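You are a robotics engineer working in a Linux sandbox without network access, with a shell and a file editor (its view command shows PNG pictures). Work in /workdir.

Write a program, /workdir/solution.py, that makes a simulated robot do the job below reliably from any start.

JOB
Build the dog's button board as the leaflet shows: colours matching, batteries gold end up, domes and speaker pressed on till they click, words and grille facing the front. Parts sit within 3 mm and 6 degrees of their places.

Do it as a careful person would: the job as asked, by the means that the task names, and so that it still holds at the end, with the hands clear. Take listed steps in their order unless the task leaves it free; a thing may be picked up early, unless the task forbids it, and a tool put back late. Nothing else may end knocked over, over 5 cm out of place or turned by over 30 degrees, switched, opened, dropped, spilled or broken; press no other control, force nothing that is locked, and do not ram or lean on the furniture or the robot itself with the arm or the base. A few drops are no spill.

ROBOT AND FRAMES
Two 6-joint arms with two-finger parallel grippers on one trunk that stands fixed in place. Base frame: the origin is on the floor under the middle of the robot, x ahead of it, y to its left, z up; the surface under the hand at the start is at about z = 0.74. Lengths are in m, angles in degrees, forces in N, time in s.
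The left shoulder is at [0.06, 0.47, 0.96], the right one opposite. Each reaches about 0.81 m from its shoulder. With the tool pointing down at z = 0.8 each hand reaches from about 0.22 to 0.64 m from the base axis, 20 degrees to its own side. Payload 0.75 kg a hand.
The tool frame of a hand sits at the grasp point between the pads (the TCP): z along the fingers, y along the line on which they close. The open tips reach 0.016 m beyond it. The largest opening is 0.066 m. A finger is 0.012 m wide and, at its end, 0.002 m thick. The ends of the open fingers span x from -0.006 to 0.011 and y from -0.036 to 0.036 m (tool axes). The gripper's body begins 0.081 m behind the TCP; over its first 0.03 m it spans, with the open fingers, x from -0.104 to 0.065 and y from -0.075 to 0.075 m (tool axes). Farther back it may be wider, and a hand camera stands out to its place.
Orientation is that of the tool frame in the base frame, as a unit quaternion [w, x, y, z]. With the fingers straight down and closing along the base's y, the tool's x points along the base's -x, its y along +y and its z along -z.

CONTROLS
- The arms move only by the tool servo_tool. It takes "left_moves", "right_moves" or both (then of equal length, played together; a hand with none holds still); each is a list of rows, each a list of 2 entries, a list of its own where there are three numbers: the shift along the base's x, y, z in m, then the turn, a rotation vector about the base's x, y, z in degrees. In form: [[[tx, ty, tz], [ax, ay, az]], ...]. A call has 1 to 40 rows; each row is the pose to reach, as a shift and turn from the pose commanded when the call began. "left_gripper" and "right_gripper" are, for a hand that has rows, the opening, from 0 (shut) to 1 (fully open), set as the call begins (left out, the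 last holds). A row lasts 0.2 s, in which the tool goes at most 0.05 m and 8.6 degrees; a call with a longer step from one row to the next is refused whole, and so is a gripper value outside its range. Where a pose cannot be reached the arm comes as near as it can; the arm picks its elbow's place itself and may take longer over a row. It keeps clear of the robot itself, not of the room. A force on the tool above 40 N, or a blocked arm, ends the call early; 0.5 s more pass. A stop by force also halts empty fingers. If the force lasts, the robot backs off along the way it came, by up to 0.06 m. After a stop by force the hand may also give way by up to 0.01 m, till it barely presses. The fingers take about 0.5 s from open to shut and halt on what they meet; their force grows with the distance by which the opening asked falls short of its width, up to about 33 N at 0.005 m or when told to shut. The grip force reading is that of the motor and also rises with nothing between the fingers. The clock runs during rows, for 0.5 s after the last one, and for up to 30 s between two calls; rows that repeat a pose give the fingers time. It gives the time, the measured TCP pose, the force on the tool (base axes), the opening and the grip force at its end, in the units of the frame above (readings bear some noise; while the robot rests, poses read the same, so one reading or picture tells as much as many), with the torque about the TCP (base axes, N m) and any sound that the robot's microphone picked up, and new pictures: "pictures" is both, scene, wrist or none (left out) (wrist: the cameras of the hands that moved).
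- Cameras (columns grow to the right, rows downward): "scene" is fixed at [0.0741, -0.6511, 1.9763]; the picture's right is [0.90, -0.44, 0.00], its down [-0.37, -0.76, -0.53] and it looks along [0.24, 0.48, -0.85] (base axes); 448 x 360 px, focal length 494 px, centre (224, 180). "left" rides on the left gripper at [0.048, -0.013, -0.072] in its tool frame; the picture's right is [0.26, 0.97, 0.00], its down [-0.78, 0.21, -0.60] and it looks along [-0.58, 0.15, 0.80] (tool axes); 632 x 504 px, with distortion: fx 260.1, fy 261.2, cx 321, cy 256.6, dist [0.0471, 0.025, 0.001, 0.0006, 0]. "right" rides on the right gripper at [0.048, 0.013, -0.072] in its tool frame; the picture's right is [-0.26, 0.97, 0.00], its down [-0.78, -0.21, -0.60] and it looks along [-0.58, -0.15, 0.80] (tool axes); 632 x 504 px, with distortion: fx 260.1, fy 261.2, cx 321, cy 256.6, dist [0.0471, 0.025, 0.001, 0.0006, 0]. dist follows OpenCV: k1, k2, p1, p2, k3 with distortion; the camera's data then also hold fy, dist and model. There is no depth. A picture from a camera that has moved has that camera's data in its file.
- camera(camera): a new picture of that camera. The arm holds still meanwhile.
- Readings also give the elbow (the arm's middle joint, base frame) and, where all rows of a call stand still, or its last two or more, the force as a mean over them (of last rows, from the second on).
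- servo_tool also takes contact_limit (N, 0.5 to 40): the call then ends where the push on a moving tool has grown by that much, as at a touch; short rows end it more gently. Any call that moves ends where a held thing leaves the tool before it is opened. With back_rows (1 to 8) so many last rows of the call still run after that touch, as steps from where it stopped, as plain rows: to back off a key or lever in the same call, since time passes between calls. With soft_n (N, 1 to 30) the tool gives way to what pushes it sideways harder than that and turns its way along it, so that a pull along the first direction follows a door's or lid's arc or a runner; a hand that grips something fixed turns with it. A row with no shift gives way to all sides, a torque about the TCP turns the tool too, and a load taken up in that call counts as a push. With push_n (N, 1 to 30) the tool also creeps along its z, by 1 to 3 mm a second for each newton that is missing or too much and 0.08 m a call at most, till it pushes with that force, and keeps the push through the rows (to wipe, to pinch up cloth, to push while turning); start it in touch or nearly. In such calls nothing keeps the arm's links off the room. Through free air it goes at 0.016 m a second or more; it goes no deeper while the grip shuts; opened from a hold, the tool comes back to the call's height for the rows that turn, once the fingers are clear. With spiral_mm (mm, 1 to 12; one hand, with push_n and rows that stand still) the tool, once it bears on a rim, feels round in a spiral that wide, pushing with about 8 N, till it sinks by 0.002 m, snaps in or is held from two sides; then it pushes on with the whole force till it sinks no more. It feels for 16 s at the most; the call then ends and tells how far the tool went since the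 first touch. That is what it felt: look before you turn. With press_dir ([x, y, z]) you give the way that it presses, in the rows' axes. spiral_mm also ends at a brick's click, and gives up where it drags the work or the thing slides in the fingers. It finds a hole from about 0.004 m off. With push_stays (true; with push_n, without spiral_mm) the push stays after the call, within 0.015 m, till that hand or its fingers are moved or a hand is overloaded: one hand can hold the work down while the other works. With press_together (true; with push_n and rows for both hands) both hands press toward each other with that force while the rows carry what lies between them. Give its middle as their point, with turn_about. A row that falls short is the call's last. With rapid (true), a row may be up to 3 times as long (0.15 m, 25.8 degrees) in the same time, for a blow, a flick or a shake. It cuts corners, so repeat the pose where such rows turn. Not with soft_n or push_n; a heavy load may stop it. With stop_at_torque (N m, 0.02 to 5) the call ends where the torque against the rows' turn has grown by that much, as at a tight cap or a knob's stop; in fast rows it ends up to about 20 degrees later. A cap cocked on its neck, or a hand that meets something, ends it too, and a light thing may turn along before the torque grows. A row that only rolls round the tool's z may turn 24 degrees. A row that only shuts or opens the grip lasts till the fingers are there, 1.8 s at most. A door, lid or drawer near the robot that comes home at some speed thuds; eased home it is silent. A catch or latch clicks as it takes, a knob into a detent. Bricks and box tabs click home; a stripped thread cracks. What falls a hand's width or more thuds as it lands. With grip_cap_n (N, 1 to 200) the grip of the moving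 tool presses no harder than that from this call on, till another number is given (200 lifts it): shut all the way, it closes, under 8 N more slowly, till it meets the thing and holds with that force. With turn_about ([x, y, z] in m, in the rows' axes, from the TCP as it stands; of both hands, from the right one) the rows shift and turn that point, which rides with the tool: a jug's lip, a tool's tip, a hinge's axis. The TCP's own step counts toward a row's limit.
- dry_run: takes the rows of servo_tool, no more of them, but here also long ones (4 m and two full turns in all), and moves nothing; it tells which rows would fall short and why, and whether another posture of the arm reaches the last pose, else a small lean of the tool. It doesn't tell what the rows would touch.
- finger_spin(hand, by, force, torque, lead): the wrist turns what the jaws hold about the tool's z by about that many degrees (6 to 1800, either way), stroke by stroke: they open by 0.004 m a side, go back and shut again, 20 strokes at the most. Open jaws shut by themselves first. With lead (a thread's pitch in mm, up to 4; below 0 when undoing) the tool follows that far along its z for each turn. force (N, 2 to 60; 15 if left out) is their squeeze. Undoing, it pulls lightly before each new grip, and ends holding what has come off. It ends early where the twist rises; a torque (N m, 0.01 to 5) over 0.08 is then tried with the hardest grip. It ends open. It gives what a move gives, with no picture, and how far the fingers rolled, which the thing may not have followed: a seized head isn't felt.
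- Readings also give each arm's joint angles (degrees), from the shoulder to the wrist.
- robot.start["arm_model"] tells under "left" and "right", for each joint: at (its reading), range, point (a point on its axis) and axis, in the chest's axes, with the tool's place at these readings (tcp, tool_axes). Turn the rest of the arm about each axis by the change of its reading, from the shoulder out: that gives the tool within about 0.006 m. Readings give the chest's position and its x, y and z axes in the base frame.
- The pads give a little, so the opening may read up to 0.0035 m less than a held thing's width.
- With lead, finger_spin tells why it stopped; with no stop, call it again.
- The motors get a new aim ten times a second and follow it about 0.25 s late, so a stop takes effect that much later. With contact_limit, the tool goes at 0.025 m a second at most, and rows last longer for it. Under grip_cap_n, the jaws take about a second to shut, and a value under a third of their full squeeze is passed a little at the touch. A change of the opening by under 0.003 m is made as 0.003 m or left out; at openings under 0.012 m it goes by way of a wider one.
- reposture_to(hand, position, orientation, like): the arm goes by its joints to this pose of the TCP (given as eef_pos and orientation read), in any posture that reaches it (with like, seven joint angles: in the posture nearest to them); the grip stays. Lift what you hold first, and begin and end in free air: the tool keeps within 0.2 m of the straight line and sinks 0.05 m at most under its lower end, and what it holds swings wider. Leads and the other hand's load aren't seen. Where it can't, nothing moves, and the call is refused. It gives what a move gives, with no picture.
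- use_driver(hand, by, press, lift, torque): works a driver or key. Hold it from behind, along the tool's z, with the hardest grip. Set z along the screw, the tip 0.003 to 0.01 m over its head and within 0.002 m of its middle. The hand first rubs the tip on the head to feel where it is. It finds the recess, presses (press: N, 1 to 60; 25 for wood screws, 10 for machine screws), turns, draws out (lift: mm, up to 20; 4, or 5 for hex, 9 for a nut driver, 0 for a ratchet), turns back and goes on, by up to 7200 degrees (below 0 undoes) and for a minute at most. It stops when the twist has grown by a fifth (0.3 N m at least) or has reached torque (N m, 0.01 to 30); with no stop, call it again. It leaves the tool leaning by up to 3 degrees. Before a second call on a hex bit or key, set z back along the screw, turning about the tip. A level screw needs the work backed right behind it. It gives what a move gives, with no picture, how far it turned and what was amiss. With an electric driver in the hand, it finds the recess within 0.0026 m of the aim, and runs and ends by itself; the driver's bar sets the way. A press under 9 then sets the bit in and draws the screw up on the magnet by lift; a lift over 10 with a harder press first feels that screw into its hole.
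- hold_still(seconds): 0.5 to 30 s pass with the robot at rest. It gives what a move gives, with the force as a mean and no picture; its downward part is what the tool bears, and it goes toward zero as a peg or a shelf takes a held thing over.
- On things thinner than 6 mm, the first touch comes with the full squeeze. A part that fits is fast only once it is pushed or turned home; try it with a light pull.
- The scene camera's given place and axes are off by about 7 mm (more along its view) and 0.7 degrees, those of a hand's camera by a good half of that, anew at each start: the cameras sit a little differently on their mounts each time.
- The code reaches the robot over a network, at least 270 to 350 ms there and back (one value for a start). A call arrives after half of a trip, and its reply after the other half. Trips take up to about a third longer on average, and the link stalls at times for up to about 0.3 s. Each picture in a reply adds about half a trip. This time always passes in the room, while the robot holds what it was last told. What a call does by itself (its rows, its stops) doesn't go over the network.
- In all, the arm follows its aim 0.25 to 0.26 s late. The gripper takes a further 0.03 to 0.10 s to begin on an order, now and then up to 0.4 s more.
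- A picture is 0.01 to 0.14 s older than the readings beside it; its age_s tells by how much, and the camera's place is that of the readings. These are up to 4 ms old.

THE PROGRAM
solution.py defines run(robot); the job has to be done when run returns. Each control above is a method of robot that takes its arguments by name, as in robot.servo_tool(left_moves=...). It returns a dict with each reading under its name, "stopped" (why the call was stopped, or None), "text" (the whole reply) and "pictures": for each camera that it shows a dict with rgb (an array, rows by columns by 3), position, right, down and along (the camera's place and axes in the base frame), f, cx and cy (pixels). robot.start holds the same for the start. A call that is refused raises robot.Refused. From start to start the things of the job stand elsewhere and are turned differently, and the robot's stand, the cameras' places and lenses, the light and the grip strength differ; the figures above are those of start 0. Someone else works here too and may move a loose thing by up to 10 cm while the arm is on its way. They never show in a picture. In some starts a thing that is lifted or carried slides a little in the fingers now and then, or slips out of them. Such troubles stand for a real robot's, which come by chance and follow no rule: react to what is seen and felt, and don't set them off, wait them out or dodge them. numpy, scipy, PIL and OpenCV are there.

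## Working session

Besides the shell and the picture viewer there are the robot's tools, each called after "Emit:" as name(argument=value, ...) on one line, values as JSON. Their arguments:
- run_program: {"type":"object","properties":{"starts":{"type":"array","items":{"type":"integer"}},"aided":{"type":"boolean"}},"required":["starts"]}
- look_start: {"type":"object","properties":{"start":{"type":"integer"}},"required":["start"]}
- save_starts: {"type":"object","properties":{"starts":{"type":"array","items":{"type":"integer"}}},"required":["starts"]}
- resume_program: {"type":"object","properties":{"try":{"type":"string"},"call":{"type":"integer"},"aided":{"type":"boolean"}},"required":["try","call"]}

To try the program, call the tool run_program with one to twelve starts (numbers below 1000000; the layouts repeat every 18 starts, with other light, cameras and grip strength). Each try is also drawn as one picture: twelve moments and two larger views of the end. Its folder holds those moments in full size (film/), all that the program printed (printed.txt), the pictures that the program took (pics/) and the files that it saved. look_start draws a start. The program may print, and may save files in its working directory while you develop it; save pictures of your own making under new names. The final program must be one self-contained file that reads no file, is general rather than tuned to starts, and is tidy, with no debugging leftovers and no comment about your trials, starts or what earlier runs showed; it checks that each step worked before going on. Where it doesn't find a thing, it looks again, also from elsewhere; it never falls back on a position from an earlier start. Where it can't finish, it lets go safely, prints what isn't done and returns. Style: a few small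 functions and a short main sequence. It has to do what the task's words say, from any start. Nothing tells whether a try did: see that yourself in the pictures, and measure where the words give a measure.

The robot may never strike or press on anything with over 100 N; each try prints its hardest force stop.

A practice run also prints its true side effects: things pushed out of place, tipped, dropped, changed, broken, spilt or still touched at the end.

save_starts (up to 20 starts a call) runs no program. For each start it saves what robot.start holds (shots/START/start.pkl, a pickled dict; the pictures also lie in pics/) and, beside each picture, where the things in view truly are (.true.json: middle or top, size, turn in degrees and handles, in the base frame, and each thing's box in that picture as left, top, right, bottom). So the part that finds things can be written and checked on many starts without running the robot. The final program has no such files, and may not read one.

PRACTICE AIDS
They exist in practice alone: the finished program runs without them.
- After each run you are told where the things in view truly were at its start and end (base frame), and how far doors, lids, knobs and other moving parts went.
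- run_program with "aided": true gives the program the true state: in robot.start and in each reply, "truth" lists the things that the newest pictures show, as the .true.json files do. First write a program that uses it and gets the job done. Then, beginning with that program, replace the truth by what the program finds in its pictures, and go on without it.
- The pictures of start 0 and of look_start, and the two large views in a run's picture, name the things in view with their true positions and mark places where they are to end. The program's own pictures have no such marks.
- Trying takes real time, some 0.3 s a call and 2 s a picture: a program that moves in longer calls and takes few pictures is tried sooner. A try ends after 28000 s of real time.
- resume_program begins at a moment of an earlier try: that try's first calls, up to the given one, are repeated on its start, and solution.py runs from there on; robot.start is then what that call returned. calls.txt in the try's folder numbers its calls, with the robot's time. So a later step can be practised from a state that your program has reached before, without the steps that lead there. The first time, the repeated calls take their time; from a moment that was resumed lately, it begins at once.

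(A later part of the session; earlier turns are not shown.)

```bash
cd /workdir; head -96 runs/016_start1/dbg.txt
```

```text
F [-34.4  34.6  91.8   0.   53.6  -1.4] per step  0.00  0.68  0.12  0.00 -0.80 -0.00
    0.13 -0.16  0.15  0.08 -0.36 -0.27 | -0.33 -1.29  0.60 | 1.1
    0.11 -0.17  0.27  0.08 -0.47 -0.29 |  0.05 -1.14  1.00 | 1.2
    0.14 -0.17  0.08  0.04 -0.17 -0.24 | -0.11 -1.26  0.20 | 1.0
    0.12 -0.13  0.01  0.09 -0.25 -0.29 | -0.75 -1.21  0.20 | 1.1
    0.11 -0.02 -0.06  0.04 -0.18 -0.27 | -0.64 -1.01  0.80 | 1.0
F [-47.6  53.2  55.6   0.   71.2  -0.6] per step  0.00  0.53  0.17  0.00 -0.70  0.00
   -0.00  0.04 -0.59  0.05  0.29 -0.05 | -1.42 -0.14 -1.10 | 1.1
   -0.00 -0.09 -0.45 -0.01  0.14 -0.13 | -1.64  0.07 -1.70 | 1.1
    0.03 -0.11 -0.35 -0.01  0.05 -0.10 | -1.48 -0.21 -1.30 | 1.1
    0.01 -0.26  0.10 -0.01 -0.25 -0.02 | -0.64 -0.03 -0.60 | 1.0
    0.01 -0.17 -0.11 -0.01 -0.13 -0.02 | -1.07 -0.05 -0.70 | 1.1
F [-30.1  46.2  69.5   0.   64.4  -0.1] per step  0.00  0.58  0.14  0.00 -0.72  0.00
    0.11 -0.27  0.03 -0.02 -0.27  0.21 | -1.08 -0.90 -1.00 | 1.1
    0.12 -0.31  0.12 -0.05 -0.21  0.23 | -0.49 -0.91 -0.90 | 1.1
    0.10 -0.17 -0.08 -0.06 -0.15  0.22 | -1.04 -0.77 -0.60 | 1.0
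    0.10 -0.19 -0.05 -0.06 -0.16  0.21 | -0.95 -0.72 -0.60 | 1.1
    0.10 -0.25  0.10 -0.06 -0.24  0.22 | -0.59 -0.74 -0.50 | 1.0
F [-42.6  53.3  56.7   0.8  54.9  -3. ] per step  0.00  0.55  0.13  0.01 -0.68 -0.01
    0.09 -0.16 -0.72  0.00 -0.10  0.00 | -3.91 -0.92 -4.40 | 1.1
    0.10 -0.12 -0.63 -0.09  0.23  0.05 | -2.28 -0.77 -3.10 | 1.1
    0.13 -0.31 -0.28 -0.10  0.07  0.09 | -1.58 -1.09 -3.20 | 1.0
    0.05 -0.28 -0.02  0.22 -0.48 -0.14 | -2.08 -1.13 -1.90 | 1.2
    0.06 -0.39 -0.02  0.09 -0.42 -0.07 | -2.21 -0.85 -3.00 | 1.1
F [-42.   59.4  43.9   0.4  66.7  -2.2] per step  0.00  0.49  0.20  0.00 -0.69 -0.01
    0.06 -0.33 -0.06  0.07 -0.21  0.15 | -1.45 -0.82 -2.40 | 1.1
    0.04 -0.24 -0.10  0.07 -0.26  0.13 | -1.58 -0.67 -1.70 | 1.1
    0.02 -0.48  0.16  0.12 -0.38  0.10 | -1.51 -0.60 -2.90 | 1.0
    0.05 -0.33  0.03 -0.03 -0.35  0.06 | -1.57 -0.39 -2.00 | 1.1
    0.06 -0.40  0.12 -0.04 -0.37  0.08 | -1.43 -0.53 -2.20 | 1.0
F [-50.1  34.2  99.3  43.2  34.1 -83.9] per step  0.00  0.78  0.02  0.82 -0.58 -0.99
   -0.09 -0.12 -0.38 -0.22 -0.01  0.50 | -2.32  1.18 -1.40 | 1.2
   -0.05 -0.17 -0.15 -0.07 -0.17  0.35 | -1.51  0.89 -0.90 | 1.1
   -0.03 -0.19 -0.08  0.15 -0.28 -0.08 | -1.63  0.60 -1.00 | 1.0
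   -0.12 -0.14 -0.08  0.62 -0.50 -0.73 | -2.66  1.08 -1.00 | 1.3
   -0.12 -0.22 -0.04  0.62 -0.35 -0.69 | -2.22  0.83 -1.50 | 1.0
F [-37.2  52.7  57.2  -1.3  80.   -6.9] per step  0.00  0.54  0.15 -0.00 -0.69  0.02
    0.01 -0.16 -0.18 -0.08 -0.07 -0.00 | -1.15  0.16 -0.80 | 1.1
    0.02 -0.30  0.19 -0.07 -0.30  0.02 | -0.45  0.07 -0.30 | 1.0
    0.03 -0.32  0.14 -0.07 -0.23  0.02 | -0.53  0.01 -0.80 | 1.1
   -0.00 -0.36  0.23 -0.08 -0.27 -0.00 | -0.35  0.27 -0.80 | 1.1
    0.03 -0.18 -0.09 -0.07 -0.13  0.02 | -1.03  0.00 -0.60 | 1.1
F [-39.7  37.   91.6 -17.6  28.9  34. ] per step  0.00  0.72  0.05 -0.43 -0.73  0.49
    0.05 -0.23 -0.63 -0.29 -0.41  0.16 | -5.56 -0.31 -4.90 | 1.1
    0.04 -0.23 -0.31 -0.66 -0.57  0.59 | -4.23  0.28 -3.50 | 1.1
    0.00 -0.24 -0.23 -0.47 -0.54  0.40 | -3.59  0.29 -3.00 | 1.1
    0.01 -0.21 -0.24 -0.52 -0.43  0.55 | -3.23  0.33 -2.60 | 1.1
   -0.01 -0.20 -0.13 -0.33 -0.57  0.31 | -2.89  0.09 -2.00 | 1.0
F [-35.7  58.4  45.4   0.   76.2  -0.7] per step  0.00  0.49  0.21  0.00 -0.70 -0.00
   -0.03 -0.54 -0.19 -0.00 -0.51  0.17 | -3.61  0.28 -4.90 | 1.1
   -0.03 -0.59  0.24  0.04 -0.63  0.16 | -2.27  0.14 -3.20 | 1.1
   -0.02 -0.65  0.53 -0.00 -0.76  0.18 | -1.55  0.16 -2.30 | 1.1
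   -0.02 -0.32  0.03  0.04 -0.33  0.17 | -1.49  0.08 -1.60 | 1.1
   -0.02 -0.40  0.18  0.04 -0.40  0.16 | -1.27  0.12 -1.60 | 1.1
F [-37.3  37.2  89.8  24.2  44.6 -73.4] per step  0.00  0.69  0.08  0.33 -0.70 -0.46
   -0.06 -0.07 -0.62  0.32 -0.02 -0.33 | -3.96 -0.22 -2.60 | 1.1
   -0.02 -0.15 -0.38  0.24 -0.10 -0.39 | -2.90 -0.29 -2.10 | 1.0
   -0.03 -0.21 -0.22  0.28 -0.21 -0.35 | -2.46 -0.21 -1.90 | 1.1
   -0.05 -0.05 -0.19  0.34 -0.11 -0.41 | -1.60 -0.19 -0.40 | 1.1
   -0.08 -0.09 -0.29  0.37  0.10 -0.28 | -1.68 -0.25 -1.10 | 1.1
G [-34.1  33.4  94.2   0.   52.4  -1.1] per step  0.00  0.70  0.12  0.00 -0.82 -0.00
   -0.03 -0.10 -0.17 -0.05 -0.14  0.00 | -1.44  0.41 -0.30 | 1.7
   -0.08 -0.21 -0.17 -0.14 -0.17  0.38 | -1.83  0.99 -1.20 | 1.7
   -0.03 -0.29 -0.13 -0.01 -0.10  0.35 | -1.55  0.21 -1.60 | 1.7
   -0.04 -0.17 -0.04 -0.01 -0.30  0.33 | -1.38  0.33 -0.30 | 1.7
   -0.01 -0.15 -0.15 -0.14 -0.25  0.45 | -1.86  0.49 -0.60 | 1.7
G [-47.5  54.3  53.5   0.   72.2  -0.5] per step  0.00  0.52  0.18  0.00 -0.70 -0.00
    0.04 -0.24 -0.27  0.04 -0.01  0.26 | -1.54 -0.57 -2.20 | 1.6
    0.06 -0.55 -0.16 -0.13 -0.00  0.17 | -1.84 -0.16 -4.70 | 1.7
    0.05 -0.29 -0.62  0.04  0.40  0.26 | -2.11 -0.59 -4.50 | 1.7
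    0.04 -0.28 -0.41 -0.07  0.13  0.29 | -1.98 -0.16 -3.30 | 1.7
    0.03 -0.24 -0.55 -0.07  0.23  0.13 | -2.27 -0.03 -3.60 | 1.7
G [-28.6  46.9  68.   -0.   65.1   1.4] per step  0.00  0.57  0.14 -0.00 -0.72 -0.00
    0.13 -0.14 -0.54 -0.18  0.25  0.65 | -2.06 -0.63 -2.50 | 1.7
    0.11 -0.43 -0.23  0.06 -0.18  0.29 | -2.66 -1.19 -3.70 | 1.7
    0.10 -0.47 -0.02 -0.37 -0.21  0.59 | -1.73  0.24 -3.10 | 1.6
    0.08 -0.42 -0.19 -0.09 -0.15  0.46 | -2.38 -0.46 -3.40 | 1.7
    0.07 -0.29 -0.17 -0.10 -0.30  0.32 | -2.43 -0.37 -2.10 | 1.6
G [-41.7  54.5  54.5   0.5  56.   -1.9] per step  0.00  0.54  0.14  0.00 -0.68 -0.01
    0.11 -0.40  0.04 -0.10 -0.25  0.43 | -1.30 -0.92 -2.70 | 1.7
    0.12 -0.52 -0.21 -0.11 -0.14  0.34 | -2.50 -0.93 -5.30 | 1.7
    0.08 -0.36 -0.56  0.10  0.24  0.21 | -2.58 -1.13 -5.30 | 1.8
    0.08 -0.29 -0.57  0.19  0.08 -0.09 | -3.02 -1.39 -4.80 | 1.6
    0.06 -0.27 -0.32  0.03  0.02  0.43 | -1.92 -0.67 -3.10 | 1.7
G [-41.5  59.5  43.7   0.3  66.7  -1.6] per step  0.00  0.49  0.20  0.00 -0.69 -0.00
    0.06 -0.43 -0.37 -0.04  0.15  0.08 | -1.83 -0.53 -5.00 | 1.7
    0.10 -0.50 -0.12 -0.00 -0.14  0.10 | -1.93 -1.02 -4.50 | 1.7
    0.06 -0.45 -0.28 -0.07  0.08  0.45 | -1.82 -0.39 -4.80 | 1.6
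    0.02 -0.55 -0.34  0.11 -0.08 -0.15 | -2.97 -0.60 -6.20 | 1.6
    0.07 -0.08 -0.82 -0.11  0.36  0.32 | -2.38 -0.36 -3.70 | 1.7
G [-51.1  35.2  97.3  42.4  35.2 -83.7] per step  0.00  0.77  0.02  0.76 -0.58 -0.93
    0.13 -0.16 -0.40  0.13 -0.05  0.22 | -2.66 -1.27 -2.30 | 1.7
    0.13  0.04 -0.32  0.38 -0.24  0.27 | -2.44 -1.31 -0.40 | 1.6
    0.16 -0.07 -0.29 -0.33 -0.34  0.73 | -2.13 -0.29 -0.50 | 1.7
    0.13 -0.36 -0.20  0.31 -0.11 -0.18 | -2.36 -1.38 -3.20 | 1.6
    0.11 -0.37 -0.16  0.16 -0.15  0.49 | -2.13 -0.92 -2.90 | 1.7
```

```bash
cd /workdir && ls && ls src runs | head -80 && cat build.sh && cat src/a_*.py src/b_*.py
```

```text
__pycache__
build.sh
pics
runs
shots
solution.py
src
start0
tmp
runs:
002_start0
003_start0
003_start11
003_start13
003_start3
004_start0
005_start0
006_start0
007_start0
008_start0
008_start7
009_start0
009_start1
009_start10
009_start17
009_start9
010_start0
010_start10
010_start12
010_start13
010_start2
010_start4
010_start7
011_start7
012_start1
012_start7
013_start1
014_start1
015_start1
016_start1

src:
a_geom.py
b_arm.py
c_vision.py
d_board.py
dev_log.py
e_things.py
f_plan.py
g_moves.py
h_bench.py
i_job.py
x1.py
x2.py
x3.py
x4.py
#!/bin/bash
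# ./build.sh            -> the plain program;   ./build.sh a b ... -> with src/a.py src/b.py appended
cd /workdir; cat src/[a-i]_*.py > solution.py
for f in "$@"; do cat src/$f.py >> solution.py; done
python3 -m py_compile solution.py
"""Build the dog's button board: six bases, six batteries, six domes, then the speaker.

Lengths are in mm, angles in degrees, and poses are 4x4 matrices in the robot's base frame.
"""
from contextlib import suppress
from copy import copy
from dataclasses import dataclass, replace
from itertools import product

import cv2
import numpy as np
from numpy.linalg import inv, norm
from scipy.optimize import least_squares
from scipy.spatial.transform import Rotation


class Trouble(Exception):
    """A step could not be done."""


class Lost(Trouble):
    """A part is not where it should be."""


# ---------------------------------------------------------------- geometry

X, Y, Z = range(3)


def shift(x=0.0, y=0.0, z=0.0):
    offset = np.stack(np.broadcast_arrays(x, y, z), -1)
    pose = np.tile(np.eye(4), offset.shape[:-1] + (1, 1))
    pose[..., :3, 3] = offset
    return pose


def turn(axis, degrees):
    angle = np.radians(degrees)
    i, j = (axis + 1) % 3, (axis + 2) % 3
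    pose = np.tile(np.eye(4), np.shape(angle) + (1, 1))
    pose[..., i, i] = pose[..., j, j] = np.cos(angle)
    pose[..., j, i], pose[..., i, j] = np.sin(angle), -np.sin(angle)
    return pose


def nudge(v):
    """The pose made of a shift v[:3] and a rotation vector v[3:]."""
    pose = np.eye(4)
    pose[:3, :3], pose[:3, 3] = cv2.Rodrigues(np.radians(v[3:]))[0], v[:3]
    return pose


def gap(start, end):
    """Shift and rotation vector, in base axes, that take one pose to another."""
    rotation = Rotation.from_matrix(end[:3, :3] @ start[:3, :3].T)
    return np.r_[end[:3, 3] - start[:3, 3], rotation.as_rotvec(degrees=True)]


def moved(pose, v):
    """The pose shifted by v[:3] and turned about its own origin by v[3:], in base axes."""
    return shift(*pose[:3, 3]) @ nudge(v) @ shift(*-pose[:3, 3]) @ pose


def apply(pose, points):
    return points @ np.swapaxes(pose[..., :3, :3], -1, -2) + pose[..., None, :3, 3]


def bearing(v):
    return np.degrees(np.arctan2(v[..., 1], v[..., 0]))


def wrap(degrees):
    return (degrees + 180) % 360 - 180


def downward(azimuth, tilt, roll=0.0):
    """Fingers down, their tips leaning by tilt towards the azimuth."""
    return turn(Z, azimuth) @ turn(Y, -tilt) @ turn(X, roll) @ turn(Y, 180)


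def rings(*radius_height):
    a = np.linspace(0, 2 * np.pi, 48, endpoint=False)
    return np.vstack([np.c_[r * np.cos(a), r * np.sin(a), np.full(48, z)] for r, z in radius_height])


def block(xs, ys, zs, step):
    axes = [np.linspace(a, b, 1 + int(np.ceil(abs(b - a) / step))) for a, b in (xs, ys, zs)]
    return np.array(list(product(*axes)))


def solve(misses, spread):
    """The correction, expected within spread, that best explains misses of about 1 and outliers."""
    spread = np.asarray(spread, float)
    free = np.diag(spread)[:, spread > 0]

    def cost(u):
        miss = misses(free @ u)
        return np.r_[np.sign(miss) * np.sqrt(np.log1p(miss ** 2)), u]

    return free @ least_squares(cost, np.zeros(free.shape[1]), method="lm", ftol=1e-4).x


# ---------------------------------------------------------------- the arms

UPPER_ARM, FOREARM, HAND = (60.0, 0.0, 300.0), 300.0, 199.7
LOWEST, HIGHEST = np.array([[-170, -95, 30, -165, 12, -168], [170, 66, 165, 165, 118, 168]])
PLAY = np.array([0.12, 1.0, 0.3, 0.1, 0.15, 0.1])   # a joint rests this far short of its command
SAG = 0.0025                                        # the shoulder sinks this much per mm of reach
STIFFNESS = np.array([43, 265, 227, 30, 100, 10])   # N m per radian
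OPEN = 66.0


class Arm:
    """One arm. Its joint angles q are as read; `errors` turns them into true poses."""

    def __init__(self, robot, side):
        self.robot, self.side = robot, side
        self.shoulder = np.array([60.0, 470.0 if side == "left" else -470.0, 960.0])
        self.mounts = []                # the camera's pose on the hand, as each picture gives it
        self.errors = np.zeros(18)      # six each for the joints, the camera's mount and the stand
        self.clicks = 0
        self.read(robot.start)
        self.command, self.leads, self.trim = self.forward(self.q), np.zeros(6), np.zeros(6)

    def forward(self, q):
        q = np.moveaxis(q, -1, 0)
        return (shift(*self.shoulder) @ turn(Z, q[0]) @ turn(Y, q[1]) @ shift(*UPPER_ARM)
                @ turn(Y, q[2]) @ shift(z=FOREARM) @ turn(Z, q[3]) @ turn(Y, q[4])
                @ turn(Z, q[5]) @ shift(z=HAND))

    def inverse(self, pose):
        wrist = pose[..., :3, 3] - HAND * pose[..., :3, 2] - self.shoulder
        upper, crank = norm(UPPER_ARM), np.arctan2(UPPER_ARM[0], UPPER_ARM[2])
        cosine = ((wrist ** 2).sum(-1) - upper ** 2 - FOREARM ** 2) / (2 * upper * FOREARM)
        bend = np.arccos(np.clip(cosine, -1, 1))
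        lean = np.arctan2(norm(wrist[..., :2], axis=-1), wrist[..., 2]) - crank
        lean = lean - np.arctan2(FOREARM * np.sin(bend), upper + FOREARM * np.cos(bend))
        waist, shoulder, elbow = bearing(wrist), np.degrees(lean), np.degrees(bend + crank)
        m = turn(Y, -shoulder - elbow) @ turn(Z, -waist) @ pose
        return np.stack([waist, shoulder, elbow, bearing(m[..., :2, 2]),
                         np.degrees(np.arccos(np.clip(m[..., 2, 2], -1, 1))),
                         bearing(m[..., 2, :2] * [-1, 1])], -1)

    def joints(self, pose):
        """Joint readings at which the tool truly has this pose; NaN where it is out of reach."""
        q = self.inverse(inv(self.stand(self.errors)) @ pose) - self.errors[:6]
        return np.where(((q > LOWEST) & (q < HIGHEST)).all(-1, keepdims=True), q, np.nan)

    def stand(self, errors):
        return moved(shift(*self.shoulder), errors[12:]) @ shift(*-self.shoulder)

    def tool(self, q=None, errors=None):
        """The tool's true pose, by default as it is now."""
        errors = self.errors if errors is None else errors
        return self.stand(errors) @ self.forward((self.q if q is None else q) + errors[:6])

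    def lens(self):
        """The camera's true pose in the tool frame."""
        return moved(nudge(np.mean(self.mounts, 0)), self.errors[6:12])

    def heading(self, point):
        return bearing(point[..., :2] - self.shoulder[:2])

    def read(self, reply):
        side = self.side
        pose = shift(*1000 * np.array(reply[side + "_eef_pos"]))
        pose[:3, :3] = Rotation.from_quat(np.roll(reply[side + "_orientation"], -1)).as_matrix()
        self.q, self.reply = self.inverse(pose), reply
        self.opening = 1000 * reply[side + "_opening"]
        self.force = np.array(reply[side + "_force"])
        self.clicks += any(sound in str(reply.get("heard")) for sound in ("snap", "click"))

    def send(self, poses, opening=None, **options):
        """Command these poses in turn. Returns why the call was stopped, or None."""
        rows = []
        for pose in poses:
            last = rows[-1] if rows else self.command
            step = gap(last, pose)
            count = 1 + int(max(norm(step[:3]) / 46, norm(step[3:]) / 8))
            rows += [moved(last, step * (k + 1) / count) for k in range(count)]
        if opening is not None:
            options[self.side + "_gripper"] = min(opening / OPEN, 1.0)
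        for first in range(0, len(rows), 40):
            batch = rows[first:first + 40]
            steps = [gap(self.command, pose) for pose in batch]
            options[self.side + "_moves"] = [[list(s[:3] / 1000), list(s[3:])] for s in steps]
            self.read(self.robot.servo_tool(**options))
            if self.reply["stopped"]:
                here = self.forward(self.q)
                self.command = min(batch, key=lambda pose: norm(gap(pose, here)))
                return self.reply["stopped"]
            self.command = batch[-1]
        return None

    def aims(self, path):
        """Commands that make the joints follow a path in spite of their sag and play."""
        steps, self.wanted = np.diff(np.vstack([self.q, path]), axis=0), path[-1]
        aims = []
        for q, step in zip(path, steps):
            self.leads = np.clip(self.leads + step / 0.15, -1, 1)
            aims.append(q + PLAY * self.leads + self.trim)
            aims[-1][1] -= SAG * norm(self.forward(q)[:2, 3] - self.shoulder[:2])
        return self.forward(np.array(aims))

    def path(self, start, end, step=30.0):
        """Poses from start to end, with the wrist on a straight line."""
        ends = []
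        for pose in (start, end):
            wrist = pose[:3, 3] - HAND * pose[:3, 2]
            upright = turn(Z, -self.heading(wrist)) @ pose @ turn(Y, 180)
            angles = Rotation.from_matrix(upright[:3, :3]).as_euler("ZYX", degrees=True)
            ends.append(np.r_[wrist, angles[0] + self.heading(wrist), -angles[1], angles[2]])
        change = ends[1] - ends[0]
        count = 1 + int(max(norm(gap(start, end)[:3]), 5 * norm(change[3:])) / step)
        v = np.linspace(ends[0], ends[1], count + 1)[1:].T
        return shift(*v[:3]) @ downward(*v[3:]) @ shift(z=HAND)

    def move(self, *stops, step=30.0, **options):
        """Go through true tool poses."""
        legs = [self.path(a, b, step) for a, b in zip((self.tool(),) + stops, stops)]
        path = self.joints(np.concatenate(legs))
        if np.isnan(path[-1]).any():
            raise Trouble("a place is out of reach")
        return self.send(self.aims(path[~np.isnan(path[:, 0])]), **options)

    def creep(self, pose, **options):
        """Go a short way, making up for what the joints fell short on the last move."""
        self.trim = self.trim + np.clip(self.wanted - self.q, -1.5, 1.5)
        return self.move(pose, step=6, **options)

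    def push(self, newtons, **options):
        """Bear straight down: the soft joints are driven the way that such a force bends them."""
        levers = (self.forward(self.q + np.eye(6) / 100) - self.forward(self.q))[:, :3, 3]
        way = -levers.T @ (levers[:, Z] / STIFFNESS)
        self.send([self.command] * 10, push_n=newtons, press_dir=list(way / norm(way)), **options)
        self.reset()

    def reset(self):
        """Ease off, and make the command known again after a call that chose its own."""
        pose = self.aims([self.q])[0]
        quaternion = np.roll(Rotation.from_matrix(pose[:3, :3]).as_quat(), 1)
        self.read(self.robot.reposture_to(
            hand=self.side, position=list(pose[:3, 3] / 1000), orientation=list(quaternion),
            like=list(self.reply[self.side + "_joint angles"])))
        self.command = pose

    def rest(self, rows=1, **options):
        """Stand still, with the command drawn back into the joints' play so that they don't creep."""
        q = self.inverse(self.command) - PLAY * self.leads * 0.6
        self.leads = self.leads * 0.4
        return self.send([self.forward(q)] * rows, **options)
```

```bash
cd /workdir && cat src/c_*.py src/d_*.py
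```

```text
# ---------------------------------------------------------------- pictures

HUES = {"red": (357, 13), "orange": (22, 11), "yellow": (51, 13), "green": (135, 35),
        "blue": (214, 19), "purple": (272, 27), "gold": (37, 14)}       # middle, half width
COLOURS = list(HUES)[:6]


def fingers(opening):
    """Points of the two fingers in the tool frame."""
    sections = [(16, -3, 8, 3), (8, -6, 11, 5), (0, -9, 13, 8), (-10, -13, 16, 13),
                (-20, -18, 19, 18), (-32, -24, 22, 24), (-45, -30, 25, 28), (-60, -30, 25, 42)]
    finger = np.vstack([block((back, front), (opening / 2, opening / 2 + thick), (z, z), 14)
                        for z, back, front, thick in sections])
    return finger, finger * [1, -1, 1]


def tint(rgb, colour):
    """How strongly pixels show a colour."""
    if colour == "white":
        return rgb.min(-1)
    hue, saturation, value = np.moveaxis(cv2.cvtColor(rgb, cv2.COLOR_RGB2HSV), -1, 0)
    middle, width = HUES[colour]
    return saturation * value * np.clip((width + 2 - abs(wrap(hue - middle))) / 4, 0, 1)


class Shot:
    """A picture from a hand camera, scaled so that the grey of the room reads 1."""

    def __init__(self, arm):
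        arm.rest(pictures="wrist")
        picture = arm.reply["pictures"][arm.side]
        read = shift(*1000 * np.array(picture["position"]))
        read[:3, :3] = np.array([picture["right"], picture["down"], picture["along"]]).T
        self.arm, self.q, self.mount = arm, arm.q, inv(arm.forward(arm.q)) @ read
        arm.mounts.append(gap(np.eye(4), self.mount))
        self.focal = np.array([picture["f"], picture["fy"]])
        self.centre = np.array([picture["cx"], picture["cy"]])
        self.distortion = np.array(picture["dist"], float)
        self.rgb = picture["rgb"].astype(np.float32)
        self.pose, self.patches = self.placed(arm.errors), {}
        self.clear = np.zeros(self.rgb.shape[:2], np.uint8)
        self.clear[4:-4, 4:-4] = 1
        for finger in fingers(arm.opening + 2):
            self.blank(self.clear, apply(arm.tool(), finger))
        pixels = self.rgb[self.clear > 0][::7]
        grey = pixels[np.ptp(pixels, axis=1) < 0.2 * pixels.max(1)]
        self.rgb /= np.median(grey, axis=0)

    def placed(self, errors):
        """The camera's true pose, given the arm's errors."""
        return self.arm.tool(self.q, errors) @ moved(self.mount, errors[6:12])

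    def project(self, points, pose=None):
        pose = self.pose if pose is None else pose
        local = (points - pose[:3, 3]) @ pose[:3, :3]
        xy = local[..., :2] / np.maximum(local[..., 2:], 1.0)
        k1, k2, p1, p2, _ = self.distortion
        r2 = np.minimum((xy ** 2).sum(-1, keepdims=True), 4.0)
        near = np.clip(xy, -2, 2)
        return self.centre + self.focal * (
            xy * (1 + k1 * r2 + k2 * r2 ** 2) + 2 * near * (near @ [[p2], [p1]]) + r2 * [p2, p1])

    def rays(self, pixels):
        matrix = np.diag([*self.focal, 1.0])
        matrix[:2, 2] = self.centre
        xy = cv2.undistortPoints(np.reshape(pixels, (-1, 1, 2)).astype(float), matrix, self.distortion)
        return np.c_[xy[:, 0], np.ones(len(xy))] @ self.pose[:3, :3].T

    def ground(self, pixels, z):
        """Where the pixels' rays meet the level z."""
        rays, eye = self.rays(pixels), self.pose[:3, 3]
        return eye + rays * (z - eye[2]) / np.minimum(rays[:, 2:], -1e-3)

    def sample(self, pixels, image=None):
        pixels = pixels.astype(np.float32)
        return cv2.remap(self.rgb if image is None else image, pixels[..., 0], pixels[..., 1],
                         cv2.INTER_LINEAR)

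    def blank(self, mask, points):
        """Clear the silhouette of a convex body in a mask."""
        ahead = points[(points - self.pose[:3, 3]) @ self.pose[:3, 2] > 5]
        if len(ahead):
            cv2.fillConvexPoly(mask, cv2.convexHull(self.project(ahead).astype(np.int32)), 0)

    def without(self, points):
        """The same picture with a convex body left out."""
        shot = copy(self)
        shot.clear = self.clear.copy()
        self.blank(shot.clear, points)
        return shot

    def sees(self, points):
        return self.sample(self.project(points)[None], self.clear)[0] > 0

    def blobs(self, colour, z):
        """Middle, width, length and bearing, on the level z, of each patch of a colour or hole in it."""
        if colour not in self.patches:
            least = 1.35 if colour == "white" else 0.3 * self.rgb.max(-1) + 0.06
            mask = self.clear * (tint(self.rgb, colour) > least)
            self.patches[colour] = cv2.findContours(mask, cv2.RETR_LIST, cv2.CHAIN_APPROX_SIMPLE)[0]
        for contour in self.patches[colour]:
            if cv2.contourArea(contour) > 20:
                middle, (a, b), angle = cv2.minAreaRect(self.ground(contour, z)[:, :2].astype(np.float32))
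                yield np.array([*middle, z]), min(a, b), max(a, b), angle + 90 * (b > a)

    def outline(self, points):
        """Points spaced round the silhouette of a convex body, and their outward normals."""
        pixels = self.project(points)
        hull = cv2.convexHull(pixels.astype(np.float32), returnPoints=False)[:, 0]
        hull = np.r_[hull, hull[0]]
        length = np.r_[0, np.cumsum(norm(np.diff(pixels[hull], axis=0), axis=1))]
        along = np.linspace(0, length[-1], 56, endpoint=False)
        here, ahead = (np.column_stack([np.interp(along + d, length, c) for c in points[hull].T])
                       for d in (0.1, 0.6))
        tangents = self.project(ahead) - self.project(here)
        return here, tangents[:, ::-1] * [1, -1] / (norm(tangents, axis=1, keepdims=True) + 1e-9)

    def edges(self, points, normals, colour, reach):
        """Pixels near the points where a colour ends along the normals, and which were found."""
        steps = np.arange(-reach - 2, reach + 2.1, 0.5)
        pixels = self.project(points)
        lines = pixels[:, None] + steps[:, None] * normals[:, None]
        sideways = normals[:, None, ::-1] * [1, -1]
        level = tint(sum(self.sample(lines + k * sideways) for k in (-1, 0, 1)) / 3, colour)
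        drop = level[:, 2:-6] - level[:, 6:-2]
        ends = level[:, 8:] < 0.5 * level[:, :-8]
        if colour == "white":       # its faces may be lighter or darker than what is next to them
            drop, ends = abs(drop), np.maximum(level[:, 8:], level[:, :-8]) > 0.7
        best = np.clip((drop * ends).argmax(1), 1, drop.shape[1] - 2)
        before, peak, after = (drop[np.arange(len(best)), best + k] for k in (-1, 0, 1))
        offset = steps[4 + best] + 0.25 * (after - before) / np.maximum(2 * peak - before - after, 1e-6)
        found = (peak > 0.05) & (peak >= before) & (peak >= after) & ends[np.arange(len(best)), best]
        return pixels + offset[:, None] * normals, found


# ---------------------------------------------------------------- the board

TABLE, BOARD_TOP, SOCKET_FLOOR = 740.0, 758.0, 751.0
SOCKETS = np.array([[x, y, SOCKET_FLOOR - TABLE] for x in (18.0, -60.0) for y in (78.0, 0.0, -78.0)])
DISC = rings((22.1, 0))
BOARD = block((-105, 105), (-125, 125), (0, BOARD_TOP - TABLE), 125)
LEAFLET = apply(turn(Y, 32), block((0, 0), (-200, 200), (0, 290), 20))


def discs(shot):
    """Colour and middle of each patch that is sized like a socket's disc and has a dark rim."""
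    found = []
    for colour in COLOURS:
        for middle, narrow, wide, _ in shot.blobs(colour, SOCKET_FLOOR):
            rim = shot.sample(shot.project(middle + rings((33, 7)))[None])[0]
            if 32 < narrow and wide < 54 and np.mean(rim.max(1) < 0.75) > 0.8:
                found.append((colour, middle))
    return found


def spot_board(shot):
    """The board's pose and its sockets' colours, if the picture shows all six."""
    found = discs(shot)
    middles = np.array([middle for _, middle in found])
    for right, left in product(middles, repeat=2):
        yaw = wrap(bearing(left - right) - 90)
        if abs(norm(left - right) - 156) > 20 or abs(yaw) > 45:
            continue
        board = shift(*(left + right) / 2) @ turn(Z, yaw) @ shift(*-SOCKETS[1])
        distance = norm(apply(board, SOCKETS)[:, None] - middles, axis=2)
        colours = [found[k][0] for k in distance.argmin(1)]
        if distance.min(1).max() < 16 and len(set(colours)) == 6:
            return board, dict(zip(colours, SOCKETS))
    return None


def disc_pixel(shot, colour, middle):
    """The exact pixel of a disc's middle, or None if too little of its edge shows."""
    for reach in (5, 2):
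        points, normals = shot.outline(middle + DISC)
        pixels, found = shot.edges(points, normals, colour, reach)
        sight = shot.pose[:3, 3] - points
        at_rim = points + sight * (BOARD_TOP - SOCKET_FLOOR) / sight[:, 2:] - middle
        found &= (norm(at_rim[:, :2], axis=1) < 26.5) & shot.sees(points)
        if found.sum() < 34:
            return None
        middle = middle + solve(
            lambda v: ((shot.project(points + v) - pixels) * normals).sum(1)[found] / 0.4, [5, 5, 0])
    return shot.project(middle)
```

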